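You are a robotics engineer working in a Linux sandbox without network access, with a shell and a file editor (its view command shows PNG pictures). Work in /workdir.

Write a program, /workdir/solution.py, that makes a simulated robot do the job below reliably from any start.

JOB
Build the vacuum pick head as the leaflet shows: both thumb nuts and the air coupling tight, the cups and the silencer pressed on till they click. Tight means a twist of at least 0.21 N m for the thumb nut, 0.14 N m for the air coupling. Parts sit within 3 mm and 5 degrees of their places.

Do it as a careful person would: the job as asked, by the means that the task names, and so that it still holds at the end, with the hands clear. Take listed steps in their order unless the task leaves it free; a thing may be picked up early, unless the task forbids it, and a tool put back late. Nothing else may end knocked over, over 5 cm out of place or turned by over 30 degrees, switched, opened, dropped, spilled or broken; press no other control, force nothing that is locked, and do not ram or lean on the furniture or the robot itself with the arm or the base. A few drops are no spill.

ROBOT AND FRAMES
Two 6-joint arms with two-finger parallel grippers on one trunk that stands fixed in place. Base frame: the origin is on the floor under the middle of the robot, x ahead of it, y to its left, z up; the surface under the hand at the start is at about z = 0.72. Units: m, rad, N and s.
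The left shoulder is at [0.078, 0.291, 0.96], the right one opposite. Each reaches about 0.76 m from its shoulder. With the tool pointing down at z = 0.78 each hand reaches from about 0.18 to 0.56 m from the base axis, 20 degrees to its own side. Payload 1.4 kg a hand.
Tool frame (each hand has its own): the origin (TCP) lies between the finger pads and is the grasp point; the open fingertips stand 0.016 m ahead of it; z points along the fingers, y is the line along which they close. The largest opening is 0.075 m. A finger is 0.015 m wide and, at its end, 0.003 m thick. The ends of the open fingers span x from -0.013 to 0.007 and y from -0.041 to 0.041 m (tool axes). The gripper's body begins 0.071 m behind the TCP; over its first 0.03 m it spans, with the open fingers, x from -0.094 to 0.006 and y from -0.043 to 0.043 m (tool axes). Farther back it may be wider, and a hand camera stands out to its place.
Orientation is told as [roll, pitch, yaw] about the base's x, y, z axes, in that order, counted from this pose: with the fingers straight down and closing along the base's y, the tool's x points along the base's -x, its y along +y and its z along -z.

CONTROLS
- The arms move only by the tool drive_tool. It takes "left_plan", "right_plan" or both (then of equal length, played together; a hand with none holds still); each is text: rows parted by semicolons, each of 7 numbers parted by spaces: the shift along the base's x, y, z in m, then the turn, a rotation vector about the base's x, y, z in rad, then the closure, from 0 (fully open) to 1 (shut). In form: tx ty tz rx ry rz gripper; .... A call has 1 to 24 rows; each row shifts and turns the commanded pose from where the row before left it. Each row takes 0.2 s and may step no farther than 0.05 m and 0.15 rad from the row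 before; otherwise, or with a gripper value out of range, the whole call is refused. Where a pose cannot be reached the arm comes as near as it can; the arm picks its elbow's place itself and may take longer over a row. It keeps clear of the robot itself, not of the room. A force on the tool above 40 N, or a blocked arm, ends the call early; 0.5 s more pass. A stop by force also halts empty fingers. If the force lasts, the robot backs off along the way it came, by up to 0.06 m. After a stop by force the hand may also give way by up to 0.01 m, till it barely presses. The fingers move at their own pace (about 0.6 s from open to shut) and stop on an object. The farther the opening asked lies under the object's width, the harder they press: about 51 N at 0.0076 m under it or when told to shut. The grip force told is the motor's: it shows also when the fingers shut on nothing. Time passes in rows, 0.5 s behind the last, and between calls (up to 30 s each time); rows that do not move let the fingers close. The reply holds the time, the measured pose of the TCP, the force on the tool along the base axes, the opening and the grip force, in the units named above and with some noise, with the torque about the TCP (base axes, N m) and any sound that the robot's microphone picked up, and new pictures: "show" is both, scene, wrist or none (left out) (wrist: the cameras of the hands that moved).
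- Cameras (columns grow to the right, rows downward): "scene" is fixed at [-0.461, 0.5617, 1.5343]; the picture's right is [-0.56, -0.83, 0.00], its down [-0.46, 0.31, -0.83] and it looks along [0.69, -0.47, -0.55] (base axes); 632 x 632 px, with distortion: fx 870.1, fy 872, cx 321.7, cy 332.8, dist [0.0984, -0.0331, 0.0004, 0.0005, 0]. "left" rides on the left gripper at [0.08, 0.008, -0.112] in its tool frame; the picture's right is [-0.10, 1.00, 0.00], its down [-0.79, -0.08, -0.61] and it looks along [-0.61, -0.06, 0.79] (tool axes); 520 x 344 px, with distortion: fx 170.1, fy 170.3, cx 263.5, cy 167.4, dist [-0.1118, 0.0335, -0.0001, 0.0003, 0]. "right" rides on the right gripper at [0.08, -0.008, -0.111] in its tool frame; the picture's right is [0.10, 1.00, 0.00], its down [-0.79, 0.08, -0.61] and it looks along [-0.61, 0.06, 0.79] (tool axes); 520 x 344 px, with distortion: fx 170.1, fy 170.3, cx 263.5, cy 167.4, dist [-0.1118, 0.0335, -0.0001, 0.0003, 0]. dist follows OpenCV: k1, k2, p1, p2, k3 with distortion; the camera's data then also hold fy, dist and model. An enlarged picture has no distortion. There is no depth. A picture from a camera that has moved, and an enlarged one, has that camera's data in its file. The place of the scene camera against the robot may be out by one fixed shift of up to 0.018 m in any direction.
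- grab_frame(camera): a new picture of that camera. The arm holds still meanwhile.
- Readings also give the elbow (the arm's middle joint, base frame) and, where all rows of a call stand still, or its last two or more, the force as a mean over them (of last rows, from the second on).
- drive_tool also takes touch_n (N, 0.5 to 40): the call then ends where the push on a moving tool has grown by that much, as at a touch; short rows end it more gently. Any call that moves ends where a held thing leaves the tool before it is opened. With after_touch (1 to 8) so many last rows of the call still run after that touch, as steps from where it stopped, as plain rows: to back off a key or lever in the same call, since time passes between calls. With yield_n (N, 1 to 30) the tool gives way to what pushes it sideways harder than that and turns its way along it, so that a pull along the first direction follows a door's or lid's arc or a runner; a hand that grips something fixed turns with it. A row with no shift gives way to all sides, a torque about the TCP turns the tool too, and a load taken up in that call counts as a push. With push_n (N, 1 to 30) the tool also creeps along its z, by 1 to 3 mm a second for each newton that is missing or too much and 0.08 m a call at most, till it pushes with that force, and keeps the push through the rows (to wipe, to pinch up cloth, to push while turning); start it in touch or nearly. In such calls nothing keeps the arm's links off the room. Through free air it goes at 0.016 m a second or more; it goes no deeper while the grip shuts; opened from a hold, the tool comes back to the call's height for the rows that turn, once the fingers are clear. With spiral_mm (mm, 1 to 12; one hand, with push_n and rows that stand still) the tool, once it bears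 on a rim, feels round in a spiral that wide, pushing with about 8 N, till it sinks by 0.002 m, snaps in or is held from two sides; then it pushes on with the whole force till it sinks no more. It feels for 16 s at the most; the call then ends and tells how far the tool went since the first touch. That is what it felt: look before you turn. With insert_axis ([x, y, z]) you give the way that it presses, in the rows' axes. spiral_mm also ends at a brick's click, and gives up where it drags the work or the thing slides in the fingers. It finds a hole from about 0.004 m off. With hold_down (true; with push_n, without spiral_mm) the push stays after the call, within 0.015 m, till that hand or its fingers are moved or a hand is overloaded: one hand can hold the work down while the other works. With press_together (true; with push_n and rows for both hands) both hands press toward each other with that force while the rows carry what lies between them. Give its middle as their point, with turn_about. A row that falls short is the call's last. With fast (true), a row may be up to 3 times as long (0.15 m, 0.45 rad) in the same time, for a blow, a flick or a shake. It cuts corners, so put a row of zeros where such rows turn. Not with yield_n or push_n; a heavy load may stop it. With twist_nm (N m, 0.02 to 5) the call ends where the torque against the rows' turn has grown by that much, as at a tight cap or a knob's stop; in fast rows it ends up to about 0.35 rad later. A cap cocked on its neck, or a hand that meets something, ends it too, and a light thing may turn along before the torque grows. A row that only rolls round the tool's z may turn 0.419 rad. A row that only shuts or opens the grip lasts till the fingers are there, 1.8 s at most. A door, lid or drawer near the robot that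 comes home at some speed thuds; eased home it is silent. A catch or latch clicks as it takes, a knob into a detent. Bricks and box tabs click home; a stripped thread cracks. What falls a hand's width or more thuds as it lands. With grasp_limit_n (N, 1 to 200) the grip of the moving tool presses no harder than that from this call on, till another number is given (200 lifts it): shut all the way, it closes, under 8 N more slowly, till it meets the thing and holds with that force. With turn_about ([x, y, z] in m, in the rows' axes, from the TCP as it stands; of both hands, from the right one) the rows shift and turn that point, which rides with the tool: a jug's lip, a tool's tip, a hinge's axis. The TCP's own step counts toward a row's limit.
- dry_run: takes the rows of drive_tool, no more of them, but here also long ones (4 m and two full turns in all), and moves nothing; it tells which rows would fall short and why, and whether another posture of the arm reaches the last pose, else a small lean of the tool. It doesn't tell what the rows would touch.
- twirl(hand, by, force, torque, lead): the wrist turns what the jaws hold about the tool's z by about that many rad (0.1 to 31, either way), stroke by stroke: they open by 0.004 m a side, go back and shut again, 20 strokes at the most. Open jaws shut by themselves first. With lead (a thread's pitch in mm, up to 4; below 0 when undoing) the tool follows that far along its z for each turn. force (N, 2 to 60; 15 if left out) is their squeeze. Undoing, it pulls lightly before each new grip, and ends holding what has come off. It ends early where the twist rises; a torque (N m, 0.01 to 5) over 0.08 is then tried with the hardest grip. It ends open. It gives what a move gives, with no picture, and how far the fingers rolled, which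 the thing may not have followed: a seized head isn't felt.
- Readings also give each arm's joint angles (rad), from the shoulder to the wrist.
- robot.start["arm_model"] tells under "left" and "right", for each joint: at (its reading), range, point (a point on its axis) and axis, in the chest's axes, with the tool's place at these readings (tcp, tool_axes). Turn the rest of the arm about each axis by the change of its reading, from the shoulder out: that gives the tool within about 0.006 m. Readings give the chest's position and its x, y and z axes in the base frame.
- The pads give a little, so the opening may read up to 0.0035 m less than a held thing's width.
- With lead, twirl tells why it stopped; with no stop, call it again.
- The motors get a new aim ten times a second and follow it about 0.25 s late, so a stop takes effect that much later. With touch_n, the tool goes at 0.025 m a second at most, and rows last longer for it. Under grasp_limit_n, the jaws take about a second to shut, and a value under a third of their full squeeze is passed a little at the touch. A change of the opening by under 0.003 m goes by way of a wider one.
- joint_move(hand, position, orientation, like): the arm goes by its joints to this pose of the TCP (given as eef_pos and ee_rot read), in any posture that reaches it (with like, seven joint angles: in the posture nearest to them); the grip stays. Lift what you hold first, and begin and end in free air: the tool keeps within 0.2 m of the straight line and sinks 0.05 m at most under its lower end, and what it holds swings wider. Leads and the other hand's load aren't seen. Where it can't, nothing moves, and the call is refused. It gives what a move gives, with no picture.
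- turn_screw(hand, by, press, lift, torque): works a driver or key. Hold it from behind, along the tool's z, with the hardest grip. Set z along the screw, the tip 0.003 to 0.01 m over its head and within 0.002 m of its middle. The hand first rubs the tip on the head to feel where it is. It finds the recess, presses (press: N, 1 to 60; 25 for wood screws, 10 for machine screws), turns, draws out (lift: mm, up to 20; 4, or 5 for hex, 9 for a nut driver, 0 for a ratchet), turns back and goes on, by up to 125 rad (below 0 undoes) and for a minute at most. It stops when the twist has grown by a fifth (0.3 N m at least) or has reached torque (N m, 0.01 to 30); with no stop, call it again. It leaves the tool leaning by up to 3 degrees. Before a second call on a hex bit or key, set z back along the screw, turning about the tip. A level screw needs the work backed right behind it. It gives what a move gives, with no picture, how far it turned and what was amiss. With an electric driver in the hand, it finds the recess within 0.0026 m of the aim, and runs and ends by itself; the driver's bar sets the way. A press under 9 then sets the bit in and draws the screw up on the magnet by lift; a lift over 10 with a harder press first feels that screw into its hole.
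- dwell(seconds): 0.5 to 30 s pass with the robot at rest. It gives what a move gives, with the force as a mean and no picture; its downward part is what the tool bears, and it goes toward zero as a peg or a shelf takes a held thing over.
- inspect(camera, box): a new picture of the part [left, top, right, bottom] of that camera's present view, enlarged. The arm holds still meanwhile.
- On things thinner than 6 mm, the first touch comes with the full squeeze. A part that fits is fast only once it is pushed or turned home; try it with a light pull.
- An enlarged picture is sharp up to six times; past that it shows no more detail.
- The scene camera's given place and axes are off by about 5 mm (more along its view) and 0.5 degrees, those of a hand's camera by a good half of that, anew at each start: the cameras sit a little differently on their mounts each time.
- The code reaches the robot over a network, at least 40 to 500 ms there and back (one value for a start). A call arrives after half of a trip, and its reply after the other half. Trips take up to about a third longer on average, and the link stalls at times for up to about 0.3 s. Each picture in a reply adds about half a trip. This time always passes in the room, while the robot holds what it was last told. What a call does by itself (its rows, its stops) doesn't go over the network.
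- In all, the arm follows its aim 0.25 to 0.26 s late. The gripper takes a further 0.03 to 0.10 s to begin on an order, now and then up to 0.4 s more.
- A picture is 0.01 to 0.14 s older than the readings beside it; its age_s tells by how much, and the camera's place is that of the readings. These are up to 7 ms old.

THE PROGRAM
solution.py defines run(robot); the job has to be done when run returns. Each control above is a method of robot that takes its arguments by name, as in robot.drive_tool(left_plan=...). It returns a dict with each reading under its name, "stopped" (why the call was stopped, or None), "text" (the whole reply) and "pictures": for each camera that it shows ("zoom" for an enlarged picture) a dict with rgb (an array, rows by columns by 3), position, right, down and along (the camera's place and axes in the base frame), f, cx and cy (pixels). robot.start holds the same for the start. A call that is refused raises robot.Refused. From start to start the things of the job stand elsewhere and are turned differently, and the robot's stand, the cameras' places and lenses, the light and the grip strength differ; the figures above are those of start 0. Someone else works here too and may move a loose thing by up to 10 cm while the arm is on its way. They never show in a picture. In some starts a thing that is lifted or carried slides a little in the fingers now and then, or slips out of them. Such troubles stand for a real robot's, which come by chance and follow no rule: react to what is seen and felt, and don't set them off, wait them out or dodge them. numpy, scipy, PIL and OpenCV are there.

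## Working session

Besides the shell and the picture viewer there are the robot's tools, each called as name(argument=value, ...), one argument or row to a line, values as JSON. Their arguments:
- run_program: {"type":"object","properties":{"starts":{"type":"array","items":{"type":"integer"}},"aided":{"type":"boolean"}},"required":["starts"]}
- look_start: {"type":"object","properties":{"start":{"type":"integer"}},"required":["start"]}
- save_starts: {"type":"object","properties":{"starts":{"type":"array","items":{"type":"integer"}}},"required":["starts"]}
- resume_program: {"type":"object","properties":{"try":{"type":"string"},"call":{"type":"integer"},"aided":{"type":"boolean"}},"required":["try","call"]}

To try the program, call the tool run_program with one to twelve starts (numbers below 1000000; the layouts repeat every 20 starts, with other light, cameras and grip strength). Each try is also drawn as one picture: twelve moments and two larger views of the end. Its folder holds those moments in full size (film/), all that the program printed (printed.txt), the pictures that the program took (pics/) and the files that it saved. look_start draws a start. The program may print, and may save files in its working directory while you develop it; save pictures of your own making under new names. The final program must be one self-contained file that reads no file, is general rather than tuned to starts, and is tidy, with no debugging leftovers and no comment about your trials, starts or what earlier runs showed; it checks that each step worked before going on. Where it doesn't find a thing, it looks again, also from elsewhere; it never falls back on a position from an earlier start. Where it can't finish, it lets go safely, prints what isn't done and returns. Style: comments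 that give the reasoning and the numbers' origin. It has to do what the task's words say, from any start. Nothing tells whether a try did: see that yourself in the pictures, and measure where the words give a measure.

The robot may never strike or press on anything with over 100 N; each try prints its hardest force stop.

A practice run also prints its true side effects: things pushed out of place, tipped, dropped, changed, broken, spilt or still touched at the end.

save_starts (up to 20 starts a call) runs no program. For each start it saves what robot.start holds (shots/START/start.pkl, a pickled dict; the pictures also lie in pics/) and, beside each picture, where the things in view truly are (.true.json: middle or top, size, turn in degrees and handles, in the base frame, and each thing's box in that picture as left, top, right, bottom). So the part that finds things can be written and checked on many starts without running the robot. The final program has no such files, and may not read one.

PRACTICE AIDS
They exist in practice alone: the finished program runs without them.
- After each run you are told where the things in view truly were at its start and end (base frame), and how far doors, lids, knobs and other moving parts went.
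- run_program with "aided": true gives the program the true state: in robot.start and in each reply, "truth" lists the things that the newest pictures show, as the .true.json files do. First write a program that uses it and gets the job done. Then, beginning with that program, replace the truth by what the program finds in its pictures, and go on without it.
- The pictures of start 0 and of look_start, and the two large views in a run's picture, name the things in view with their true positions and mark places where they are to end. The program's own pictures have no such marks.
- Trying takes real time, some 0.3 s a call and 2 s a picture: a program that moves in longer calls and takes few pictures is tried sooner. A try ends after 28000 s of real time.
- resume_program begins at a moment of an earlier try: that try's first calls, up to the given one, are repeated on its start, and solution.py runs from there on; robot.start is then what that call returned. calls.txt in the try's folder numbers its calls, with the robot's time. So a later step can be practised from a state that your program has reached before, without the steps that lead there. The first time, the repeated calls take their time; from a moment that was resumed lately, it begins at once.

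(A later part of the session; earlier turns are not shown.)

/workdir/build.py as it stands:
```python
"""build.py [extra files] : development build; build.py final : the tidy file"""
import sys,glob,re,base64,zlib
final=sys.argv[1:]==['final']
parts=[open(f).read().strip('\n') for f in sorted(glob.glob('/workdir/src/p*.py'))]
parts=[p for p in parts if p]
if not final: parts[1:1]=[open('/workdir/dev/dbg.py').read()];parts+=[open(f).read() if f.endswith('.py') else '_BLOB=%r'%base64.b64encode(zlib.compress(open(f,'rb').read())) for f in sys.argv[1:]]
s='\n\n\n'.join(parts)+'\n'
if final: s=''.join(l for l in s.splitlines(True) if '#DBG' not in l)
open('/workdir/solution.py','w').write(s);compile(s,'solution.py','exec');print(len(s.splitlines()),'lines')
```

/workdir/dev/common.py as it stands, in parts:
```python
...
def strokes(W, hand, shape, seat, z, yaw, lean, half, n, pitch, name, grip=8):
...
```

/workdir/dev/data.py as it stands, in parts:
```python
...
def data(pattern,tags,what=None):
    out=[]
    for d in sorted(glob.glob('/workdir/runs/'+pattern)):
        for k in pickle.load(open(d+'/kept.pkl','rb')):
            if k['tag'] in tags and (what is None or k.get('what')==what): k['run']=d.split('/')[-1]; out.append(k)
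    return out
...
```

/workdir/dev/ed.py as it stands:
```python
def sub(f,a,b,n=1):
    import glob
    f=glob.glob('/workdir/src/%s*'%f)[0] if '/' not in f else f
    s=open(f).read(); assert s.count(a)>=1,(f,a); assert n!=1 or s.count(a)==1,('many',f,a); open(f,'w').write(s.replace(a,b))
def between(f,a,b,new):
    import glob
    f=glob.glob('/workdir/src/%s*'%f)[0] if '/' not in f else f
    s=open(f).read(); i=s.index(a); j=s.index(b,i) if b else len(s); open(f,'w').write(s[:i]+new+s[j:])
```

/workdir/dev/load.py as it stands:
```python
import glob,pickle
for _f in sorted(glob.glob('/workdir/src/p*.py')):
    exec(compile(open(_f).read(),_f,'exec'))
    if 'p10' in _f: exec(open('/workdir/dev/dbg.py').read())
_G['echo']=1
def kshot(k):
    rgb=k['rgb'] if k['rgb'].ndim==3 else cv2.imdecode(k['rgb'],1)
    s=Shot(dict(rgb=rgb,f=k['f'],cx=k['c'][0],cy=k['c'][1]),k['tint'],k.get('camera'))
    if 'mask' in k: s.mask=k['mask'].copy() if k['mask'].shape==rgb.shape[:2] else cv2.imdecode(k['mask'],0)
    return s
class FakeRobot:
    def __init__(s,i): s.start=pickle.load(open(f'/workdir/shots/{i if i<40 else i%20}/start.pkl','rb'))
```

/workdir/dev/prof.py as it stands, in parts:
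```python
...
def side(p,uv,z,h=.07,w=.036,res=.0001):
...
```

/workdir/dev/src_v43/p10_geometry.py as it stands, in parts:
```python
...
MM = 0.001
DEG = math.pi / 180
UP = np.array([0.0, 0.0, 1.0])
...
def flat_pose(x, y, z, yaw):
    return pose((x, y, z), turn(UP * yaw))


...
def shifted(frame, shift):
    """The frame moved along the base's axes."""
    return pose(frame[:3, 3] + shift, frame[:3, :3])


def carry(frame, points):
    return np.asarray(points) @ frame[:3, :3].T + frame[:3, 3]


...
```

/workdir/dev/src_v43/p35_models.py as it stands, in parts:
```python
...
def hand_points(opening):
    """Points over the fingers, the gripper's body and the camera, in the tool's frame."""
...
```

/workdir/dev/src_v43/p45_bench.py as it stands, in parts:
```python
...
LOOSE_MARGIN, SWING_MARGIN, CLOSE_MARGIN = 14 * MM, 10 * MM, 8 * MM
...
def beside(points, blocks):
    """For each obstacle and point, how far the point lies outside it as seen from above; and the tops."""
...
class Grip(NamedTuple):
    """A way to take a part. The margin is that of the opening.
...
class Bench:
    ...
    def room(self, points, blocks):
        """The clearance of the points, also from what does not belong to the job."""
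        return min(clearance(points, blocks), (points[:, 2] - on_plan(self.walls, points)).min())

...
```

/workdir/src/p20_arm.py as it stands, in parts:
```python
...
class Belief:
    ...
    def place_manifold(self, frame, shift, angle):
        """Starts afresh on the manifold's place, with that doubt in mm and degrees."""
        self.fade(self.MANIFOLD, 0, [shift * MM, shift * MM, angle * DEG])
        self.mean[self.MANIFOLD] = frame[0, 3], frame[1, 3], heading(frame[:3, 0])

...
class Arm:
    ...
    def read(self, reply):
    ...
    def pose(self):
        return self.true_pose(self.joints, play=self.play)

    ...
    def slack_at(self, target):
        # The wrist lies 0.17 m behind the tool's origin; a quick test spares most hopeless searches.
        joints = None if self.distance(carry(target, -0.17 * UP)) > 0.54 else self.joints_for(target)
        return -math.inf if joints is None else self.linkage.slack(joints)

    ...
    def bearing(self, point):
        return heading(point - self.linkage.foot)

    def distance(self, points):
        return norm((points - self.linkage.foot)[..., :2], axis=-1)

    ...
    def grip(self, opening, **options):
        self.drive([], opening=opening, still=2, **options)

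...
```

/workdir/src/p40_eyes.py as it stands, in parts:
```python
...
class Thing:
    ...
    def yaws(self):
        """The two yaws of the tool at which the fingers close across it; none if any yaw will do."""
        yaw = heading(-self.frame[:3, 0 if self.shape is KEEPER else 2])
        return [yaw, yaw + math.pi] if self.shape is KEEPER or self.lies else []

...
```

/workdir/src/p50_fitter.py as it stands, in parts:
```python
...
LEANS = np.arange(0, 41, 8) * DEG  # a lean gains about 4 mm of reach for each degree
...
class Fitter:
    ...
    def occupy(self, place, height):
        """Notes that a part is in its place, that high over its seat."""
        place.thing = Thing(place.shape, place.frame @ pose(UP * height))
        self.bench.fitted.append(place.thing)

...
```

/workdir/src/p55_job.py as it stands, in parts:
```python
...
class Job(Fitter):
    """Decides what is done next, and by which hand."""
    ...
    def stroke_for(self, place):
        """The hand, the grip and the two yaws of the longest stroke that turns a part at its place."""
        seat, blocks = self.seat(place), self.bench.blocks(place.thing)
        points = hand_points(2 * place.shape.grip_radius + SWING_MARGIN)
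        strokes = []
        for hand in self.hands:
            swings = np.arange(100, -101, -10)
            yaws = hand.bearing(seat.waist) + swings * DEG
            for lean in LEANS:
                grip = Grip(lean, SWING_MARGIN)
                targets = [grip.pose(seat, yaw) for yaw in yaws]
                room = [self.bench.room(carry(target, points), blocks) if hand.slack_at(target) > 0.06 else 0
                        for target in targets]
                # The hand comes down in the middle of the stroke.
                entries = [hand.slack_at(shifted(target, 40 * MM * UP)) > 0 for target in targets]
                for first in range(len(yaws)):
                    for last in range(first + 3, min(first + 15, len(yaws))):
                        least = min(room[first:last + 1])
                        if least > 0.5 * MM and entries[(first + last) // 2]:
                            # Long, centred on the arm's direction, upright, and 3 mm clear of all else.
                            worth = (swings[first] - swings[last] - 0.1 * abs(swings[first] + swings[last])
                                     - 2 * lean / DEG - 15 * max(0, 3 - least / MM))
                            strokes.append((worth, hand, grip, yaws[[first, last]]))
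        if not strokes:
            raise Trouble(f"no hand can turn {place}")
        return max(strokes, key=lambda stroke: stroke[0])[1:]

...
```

```bash
cd /workdir && python3 - <<'E'
exec(open('dev/ed.py').read())
between('p55','''                entries = [hand.slack_at''','''        if not strokes:''','''                entries = [hand.slack_at(shifted(target, 40 * MM * UP)) for target in targets]
                for first in range(len(yaws)):
                    for last in range(first + 3, min(first + 15, len(yaws))):
                        least, slack = min(room[first:last + 1]), entries[(first + last) // 2]
                        if least > 0.5 * MM and slack > 0:
                            # Long, centred on the arm's direction, upright, 3 mm clear of all else, and not stretched.
                            worth = (swings[first] - swings[last] - 0.1 * abs(swings[first] + swings[last])
                                     - 2 * lean / DEG - 15 * max(0, 3 - least / MM) - 300 * max(0, 0.12 - slack))
                            strokes.append((worth, hand, grip, yaws[[first, last]]))
''')
E
grep -h -E "strokes|pulled" runs/04[2-6]_start{51,71,91}/trace.txt runs/03*_start{11,31}/trace.txt 2>/dev/null| cut -c1-150
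cat > dev/n51.py <<'E'
exec(open('/workdir/dev/data.py').read())
J=Job(FakeRobot(11))
for p in J.places[:-1]: J.occupy(p,0)
p=J.places[-2]
for x in (.54,.55,.56,.57,.583):
    out=[]
    for yaw in (85,90,95,100,105,111):
        J.belief.place_manifold(flat_pose(x,.022,0,yaw*DEG)@pose((0,0.026,0)),1,1)
        try: hand,grip,yaws=J.stroke_for(p); out.append('%s l%2d %3d'%(hand.side[0],grip.lean/DEG+.1,(yaws[0]-yaws[1])/DEG+.1))
        except Trouble: out.append('  none   ')
    print(x,' | '.join(out))
E
python3 dev/n51.py
```

```text
[97 129s] pulled [-72.   -7.5   0. ] [-72.3 -12.5  -0.2   0.6  -2.3  -1.2]
[330 398s] strokes left 8.00 [ 70. -70.]
[442 700s] strokes right 8.00 [ 70. -70.]
[777 1242s] strokes right 32.00 [-10. -40.]
[140 342s] pulled [-72.   -7.5   0. ] [-69.  -10.9   0.2   0.6  -2.8  -0.8]
[363 602s] strokes left 8.00 [ 70. -70.]
[520 952s] strokes right 8.00 [100. -40.]
[884 1537s] strokes right 32.00 [-10. -40.]
[102 160s] pulled [-72.   -7.5   0. ] [-68.7 -12.6   1.2   1.   -2.9  -0.8]
[350 503s] strokes left 8.00 [ 70. -70.]
[474 846s] strokes right 8.00 [ 70. -70.]
[828 1493s] strokes right 32.00 [-10. -40.]
[94 129s] pulled [-68.   -7.5   0. ] [-63.5 -11.4   0.7   0.6  -3.   -1.5]
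[123 165s] strokes right 40.00 [ 50. -50.]
[94 124s] pulled [-72.   -7.5   0. ] [-67.5 -11.9   1.5   0.6  -2.8  -1.6]
[344 411s] strokes left 8.00 [ 70. -70.]
[442 594s] strokes right 8.00 [ 70. -70.]
[511 750s] strokes right 16.00 [ 70. -70.]
[724 999s] strokes right 32.00 [ 40. -40.]
0.54 r l24  60 | r l24  40 | r l32  30 |   none    | r l32  30 | r l32  30
0.55 l l32  30 | r l32  30 | r l32  30 |   none    | r l32  30 | r l32  30
0.56   none    | r l32  30 |   none    | r l32  30 | r l32  30 | r l32  30
0.57   none    |   none    |   none    |   none    |   none    |   none   
0.583   none    |   none    |   none    |   none    |   none    |   none   
```

```bash
cd /workdir && cat > dev/n52.py <<'E'
exec(open('/workdir/dev/data.py').read())
J=Job(FakeRobot(11))
for p in J.places[:-1]: J.occupy(p,0)
p=J.places[-2]
for x,yaw in ((.552,94),(.55,100),(.565,95)):
    J.belief.place_manifold(flat_pose(x,.022,0,yaw*DEG)@pose((0,0.026,0)),1,1)
    seat,blocks=J.seat(p),J.bench.blocks(p.thing); points=hand_points(2*p.shape.grip_radius+SWING_MARGIN)
    for hand in J.hands[:1]:
        print(x,yaw,hand.side,'distance',hand.distance(seat.waist))
        sw=np.arange(80,-101,-10); print('     ',' '.join('%9d'%s for s in sw))
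        for lean in range(16,53,4):
            g=Grip(lean*DEG,SWING_MARGIN); row=[]
            for s in sw:
                T=g.pose(seat,hand.bearing(seat.waist)+s*DEG); P=carry(T,points)
                o,top=beside(P,blocks); c=np.maximum(o,P[:,2]-top); i,j=np.unravel_index(c.argmin(),c.shape)
                sl=hand.slack_at(T)
                row.append('%4.1f%s%4s'%(min(c.min()*1e3,9.9) if c.min()>-.0099 else -9.9,'t' if points[j,2]>0 else 'f' if points[j,2]>-.0705 else 'b' if points[j,2]>-.08 else 'c','%d'%(sl*100) if sl>-1 else '-'))
            print('%5d'%lean,' '.join(row))
E
python3 dev/n52.py
```

```text
0.552 94 right distance 0.596469926279372
             80        70        60        50        40        30        20        10         0       -10       -20       -30       -40       -50       -60       -70       -80       -90      -100
   16  2.7t   -  2.7t   -  2.7t   -  2.7t   -  2.7t   -  2.7t   -  2.7t   -  2.7t   -  2.7t   -  2.7t   -  2.7t   -  2.7t   -  2.7t   -  2.7t   -  2.7t   -  2.7t   -  2.7t   -  2.7t   -  2.7t   -
   20  2.7t   -  2.7t   -  2.7t   -  2.7t   -  2.7t   -  2.7t   -  2.7t   -  2.7t   -  2.7t   -  2.7t   -  2.7t   -  2.7t   -  2.7t   -  2.7t   -  2.7t   -  2.7t   -  2.7t   -  2.7t   -  2.7t   -
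   24  2.7t   -  2.7t   -  2.7t   -  2.6f   -  2.7t   -  2.7t   -  2.7t   -  2.1f   -  2.7t  -3  2.7t   -  2.7t   -  2.7t   -  2.7t   -  2.7t   -  2.2f   -  2.7t   -  2.7t   -  2.7t   -  2.4f   -
   28  2.7t   -  2.7t   -  2.7t   -  1.7f   -  0.6f   -  2.1f   6  2.1f  12  0.4f  15  1.7f  16  2.7t  15  2.7t  12  2.7t   6  2.7t   -  1.7f   -  0.4f   -  1.7f   -  2.6f   -  0.8f   -  1.7f   -
   32  2.7t   -  2.7t   -  2.7t   -  0.3f   - -1.4f  11 -0.2f  19  2.7t  23 -0.7f  26 -0.2f  27  2.7t  26  2.7t  23  2.7t  19  2.7t  11 -0.2f   - -0.9f   -  2.7t   - -0.2f   - -1.4f   - -0.2f   -
   36  2.7t   -  2.7t   -  2.7t   -  2.4f   8 -3.0f  20 -2.4f  27  2.7t  32 -2.4f  34 -2.5f  35  1.9f  34  2.7t  32  2.7t  27  2.5f  20 -2.4f   8 -2.4f   -  2.6f   - -2.4f   - -3.1f   -  1.8f   -
   40  2.7t   -  2.7t   -  1.3f   -  2.1f  17 -4.7f  27 -4.8f  34  0.5f  39 -0.8f  41 -4.9f  42  0.1f  41 -0.1f  39 -0.1f  34  0.7f  27 -4.8f  17 -1.3f   -  0.3f   - -4.8f   - -4.8f   -  1.9f   -
   44  2.7t   -  2.7t   - -1.6f   -  1.1f  23 -3.4f  33 -5.7f  40 -1.6f  44 -1.9f  47 -6.8f  48 -1.0f  47 -2.9f  44 -2.8f  40 -0.5f  33 -6.9f  23 -1.7f   - -1.6f   - -5.3f   - -3.9f   -  1.7f   -
   48  2.7t   -  2.7t   - -4.3f   - -1.7f  28 -2.8f  38 -7.6f  45 -2.1f  49 -4.8f  52 -7.6f  53 -2.5f  52 -5.3f  49 -5.4f  45 -2.0f  38 -8.0f  28 -4.8f   - -2.6f   - -7.2f   - -3.0f   - -3.0c   -
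   52  2.7t   -  2.7t   - -3.4f  15 -4.1f  32 -3.7f  43 -9.4f  49 -2.2f  54 -7.2f  57 -6.5f  57 -4.0f  57 -8.2f  54 -8.2f  49 -3.4f  43 -7.0f  32 -6.8f  15 -2.7f   - -8.9f   - -4.0f   - -3.4c   -
0.55 100 right distance 0.5988615493677696
             80        70        60        50        40        30        20        10         0       -10       -20       -30       -40       -50       -60       -70       -80       -90      -100
   16  2.7t   -  2.7t   -  2.7t   -  2.7t   -  2.7t   -  2.7t   -  2.7t   -  2.7t   -  2.7t   -  2.7t   -  2.7t   -  2.7t   -  2.7t   -  2.7t   -  2.7t   -  2.7t   -  2.7t   -  2.7t   -  2.7t   -
   20  2.7t   -  2.7t   -  2.7t   -  2.7t   -  2.7t   -  2.7t   -  2.7t   -  2.7t   -  2.7t   -  2.7t   -  2.7t   -  2.7t   -  2.7t   -  2.7t   -  2.7t   -  2.7t   -  2.7t   -  2.7t   -  2.7t   -
   24  2.7t   -  2.7t   -  2.7t   -  2.1f   -  2.7t   -  2.7t   -  2.3f   -  2.7t   -  2.7t   -  2.7t   -  2.7t   -  2.7t   -  2.7t   -  2.7t   -  2.4f   -  2.7t   -  2.7t   -  2.1f   -  2.7t   -
   28  2.7t   -  2.7t   -  2.1f   -  0.4f   -  1.7f   -  2.7t   3  1.4f  10  1.0f  13  2.7t  14  2.7t  13  2.7t  10  2.7t   3  2.6f   -  0.8f   -  1.7f   -  2.7t   -  1.7f   -  0.5f   -  2.7t   -
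   32  2.7t   -  2.7t   -  2.7t   - -0.7f   - -0.2f   9  2.7t  17 -0.2f  22 -1.3f  25  0.5f  26  2.7t  25  2.7t  22  2.7t  17 -0.2f   9 -1.4f   - -0.2f   -  2.7t   - -0.4f   - -0.4f   -  2.7t   -
   36  2.7t   -  2.7t   -  2.7t   - -2.4f   6 -2.5f  19  1.9f  26  0.9f  31 -3.2f  33 -2.0f  34  2.6f  33  2.7t  31  2.6f  26 -2.4f  19 -3.1f   6  1.8f   -  1.0f   - -2.9f   - -2.1f   -  2.7t   -
   40  2.7t   -  1.3f   -  1.3f   - -0.8f  15 -4.9f  26  0.1f  33 -0.1f  38 -4.8f  40 -3.9f  41  0.1f  40  1.1f  38  0.3f  33 -4.8f  26 -4.8f  15 -0.2f   - -0.8f   - -5.0f   - -0.1f   -  1.3f   -
   44  2.7t   - -0.6f   - -1.6f   - -0.5f  21 -6.8f  32 -1.0f  39 -2.9f  44 -4.7f  46 -4.6f  47 -1.9f  46 -1.7f  44 -1.6f  39 -5.3f  32 -3.9f  21 -2.8f   - -1.9f   - -6.6f   - -0.2f   - -1.6f   -
   48  2.7t   -  0.2f   - -4.8f   - -1.1f  27 -7.5f  37 -2.5f  44 -5.3f  49 -3.9f  51 -6.3f  52 -3.3f  51 -4.8f  49 -2.6f  44 -7.2f  37 -4.6f  27 -5.0f   - -3.4f   - -6.7f   - -2.4c   - -4.8f   -
   52  2.7t   -  1.7f   - -8.2f   - -0.8f  31 -6.5f  42 -4.0f  49 -7.0f  53 -4.4f  56 -8.0f  57 -4.8f  56 -6.8f  53 -3.6f  49 -8.9f  42 -4.1f  31 -6.3f   - -4.9f   - -5.6f   - -3.2c   - -8.2f   -
0.565 95 right distance 0.6085357029754176
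             80        70        60        50        40        30        20        10         0       -10       -20       -30       -40       -50       -60       -70       -80       -90      -100
   16  2.7t   -  2.7t   -  2.7t   -  2.7t   -  2.7t   -  2.7t   -  2.7t   -  2.7t   -  2.7t   -  2.7t   -  2.7t   -  2.7t   -  2.7t   -  2.7t   -  2.7t   -  2.7t   -  2.7t   -  2.7t   -  2.7t   -
   20  2.7t   -  2.7t   -  2.7t   -  2.7t   -  2.7t   -  2.7t   -  2.7t   -  2.7t   -  2.7t   -  2.7t   -  2.7t   -  2.7t   -  2.7t   -  2.7t   -  2.7t   -  2.7t   -  2.7t   -  2.7t   -  2.7t   -
   24  2.7t   -  2.7t   -  2.7t   -  2.3f   -  2.7t   -  2.7t   -  2.7t   -  2.4f   -  2.7t   -  2.7t   -  2.7t   -  2.7t   -  2.7t   -  2.7t   -  2.1f   -  2.7t   -  2.7t   -  2.7t   -  2.7t   -
   28  2.7t   -  2.7t   -  2.7t   -  1.4f   -  1.0f   -  2.7t   -  1.7f  -1  0.3f   4  1.7f   5  2.7t   4  2.7t  -1  2.7t   -  2.7t   -  1.7f   -  0.5f   -  2.7t   -  1.7f   -  0.5f   -  1.7f   -
   32  2.7t   -  2.7t   -  2.7t   - -0.2f   - -1.3f   -  0.5f   9  2.6f  16 -1.2f  19 -0.2f  20  2.7t  19  2.7t  16  2.7t   9  2.7t   - -0.4f   - -0.4f   -  2.7t   - -0.2f   - -1.4f   -  1.2f   -
   36  2.7t   -  2.7t   -  2.7t   -  0.9f   - -3.2f  12 -2.0f  21  2.6f  26 -2.4f  29 -2.4f  29  2.7t  29  2.7t  26  2.6f  21  1.0f  12 -2.9f   - -2.1f   -  2.7t   - -2.4f   - -2.7f   -  2.7t   -
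   40  2.7t   -  2.7t   -  1.3f   -  1.6f   6 -4.8f  21 -3.9f  29  0.1f  33 -2.2f  36 -4.8f  37  1.3f  36  0.1f  33 -0.2f  29 -0.8f  21 -5.0f   6 -0.1f   -  0.8f   - -4.8f   - -3.8f   -  2.5f   -
   44  2.7t   -  2.7t   - -1.6f   -  1.2f  15 -4.7f  27 -4.6f  35 -1.9f  40 -1.6f  42 -6.7f  43  0.2f  42 -2.7f  40 -2.8f  35 -1.9f  27 -6.6f  15 -2.3f   - -1.3f   - -6.2f   - -2.6f   -  0.2f   -
   48  2.7t   -  2.7t   - -4.8f   -  0.1f  21 -3.9f  33 -6.3f  40 -3.3f  45 -4.8f  48 -8.5f  49 -1.1f  48 -5.4f  45 -5.0f  41 -3.4f  33 -6.7f  21 -5.0f   - -1.4f   - -8.3f   - -2.5f   - -2.7f   -
   52  2.7t   -  2.7t   - -5.3f   - -2.2f  27 -4.4f  38 -8.0f  45 -3.6f  50 -6.0f  53 -8.0f  54 -2.5f  53 -7.7f  50 -8.2f  45 -4.9f  38 -5.6f  27 -7.6f   - -1.3f   - -9.4f   - -3.2c   - -5.3f   -
```

```bash
cd /workdir && python3 - <<'E'
exec(open('dev/ed.py').read())
sub('p55','''            for lean in LEANS:
                grip = Grip(lean, SWING_MARGIN)''','''            for lean in np.arange(0, 41, 4) * DEG:  # behind the cups, only a narrow band both reaches and clears them
                grip = Grip(lean, SWING_MARGIN)''')
sub('p55','''if least > 0.5 * MM and slack > 0:''','''if least > -0.5 * MM and slack > 0:''')
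sub('p55','''if hand.slack_at(target) > 0.06 else 0
''','''if hand.slack_at(target) > 0.06 else -math.inf
''')
E
time python3 dev/n51.py; python3 dev/n50.py
```

```text
0.54 r l24  60 | r l28  80 | r l28  80 | r l28  60 | r l28  30 | l l28  60
0.55 r l28  80 | r l28  60 | r l28  60 | r l28  40 | r l32  30 | r l32  30
0.56 r l28  60 | r l28  40 | r l36  30 | r l32  30 | r l32  30 | r l32  30
0.57 l l40  30 |   none    | r l36  30 |   none    | r l36  30 |   none   
0.583   none    |   none    |   none    |   none    |   none    | r l36  30
0 n lean0 rise25 slack0.34 ease0/0 | n lean0 rise25 slack0.42 ease0/0 | c lean16 rise42 slack0.49 ease0/0
1 n lean12 rise24 slack0.12 ease0/0 | n lean16 rise25 slack0.19 ease0/0 | c lean16 rise42 slack0.30 ease0/0
2 n lean0 rise25 slack0.22 ease0/0 | n lean0 rise25 slack0.47 ease0/0 | c lean16 rise42 slack0.36 ease0/0
3 n lean0 rise25 slack0.14 ease0/0 | n lean0 rise25 slack0.30 ease0/0 | c lean16 rise42 slack0.25 ease0/0
4 n lean0 rise25 slack0.15 ease0/0 | n lean8 rise24 slack0.17 ease0/0 | c lean16 rise42 slack0.54 ease0/0
5 n lean0 rise25 slack0.16 ease0/0 | n lean0 rise25 slack0.51 ease0/0 | c lean16 rise42 slack0.50 ease0/0
6 n lean0 rise25 slack0.32 ease0/0 | n lean8 rise24 slack0.18 ease0/0 | c lean12 rise42 slack0.12 ease0/0
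7 n lean0 rise25 slack0.24 ease0/0 | n lean0 rise25 slack0.13 ease0/0 | c lean24 rise42 slack0.30 ease0/0
8 n lean4 rise25 slack0.15 ease0/0 | n lean0 rise25 slack0.21 ease0/0 | c lean16 rise42 slack0.25 ease0/0
9 n lean0 rise25 slack0.14 ease0/0 | n lean28 rise25 slack0.38 ease0/0 | c lean16 rise42 slack0.26 ease0/0
10 n lean8 rise24 slack0.11 ease0/0 | n lean12 rise25 slack0.15 ease0/0 | c lean16 rise42 slack0.45 ease0/0
11 n lean28 rise25 slack0.38 ease0/0 | n lean0 rise25 slack0.26 ease0/0 | c lean28 rise42 slack0.10 ease0/0
12 n lean24 rise25 slack0.27 ease0/0 | n lean16 rise25 slack0.20 ease0/0 | c lean16 rise42 slack0.27 ease0/0
13 n lean0 rise25 slack0.33 ease0/0 | n lean0 rise25 slack0.37 ease0/0 | c lean16 rise42 slack0.19 ease0/0
14 n lean0 rise25 slack0.26 ease0/0 | n lean0 rise25 slack0.17 ease0/0 | c lean12 rise42 slack0.14 ease0/0
15 n lean12 rise24 slack0.14 ease0/0 | n lean0 rise25 slack0.20 ease0/0 | c lean16 rise42 slack0.40 ease0/0
16 n lean0 rise25 slack0.33 ease0/0 | n lean8 rise24 slack0.16 ease0/0 | c lean16 rise42 slack0.36 ease0/0
17 n lean0 rise25 slack0.24 ease0/0 | n lean0 rise25 slack0.17 ease0/0 | c lean16 rise42 slack0.19 ease0/0
18 n lean4 rise25 slack0.16 ease0/0 | n lean4 rise25 slack0.19 ease0/0 | c lean16 rise42 slack0.59 ease0/0
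19 n lean8 rise24 slack0.13 ease0/0 | n lean20 rise25 slack0.25 ease0/0 | c lean16 rise42 slack0.42 ease0/0
real	0m16.252s
user	0m16.414s
sys	0m0.036s
```

```bash
cd /workdir && cp -r src dev/src_v44 && python3 build.py
```

```text
2425 lines
```

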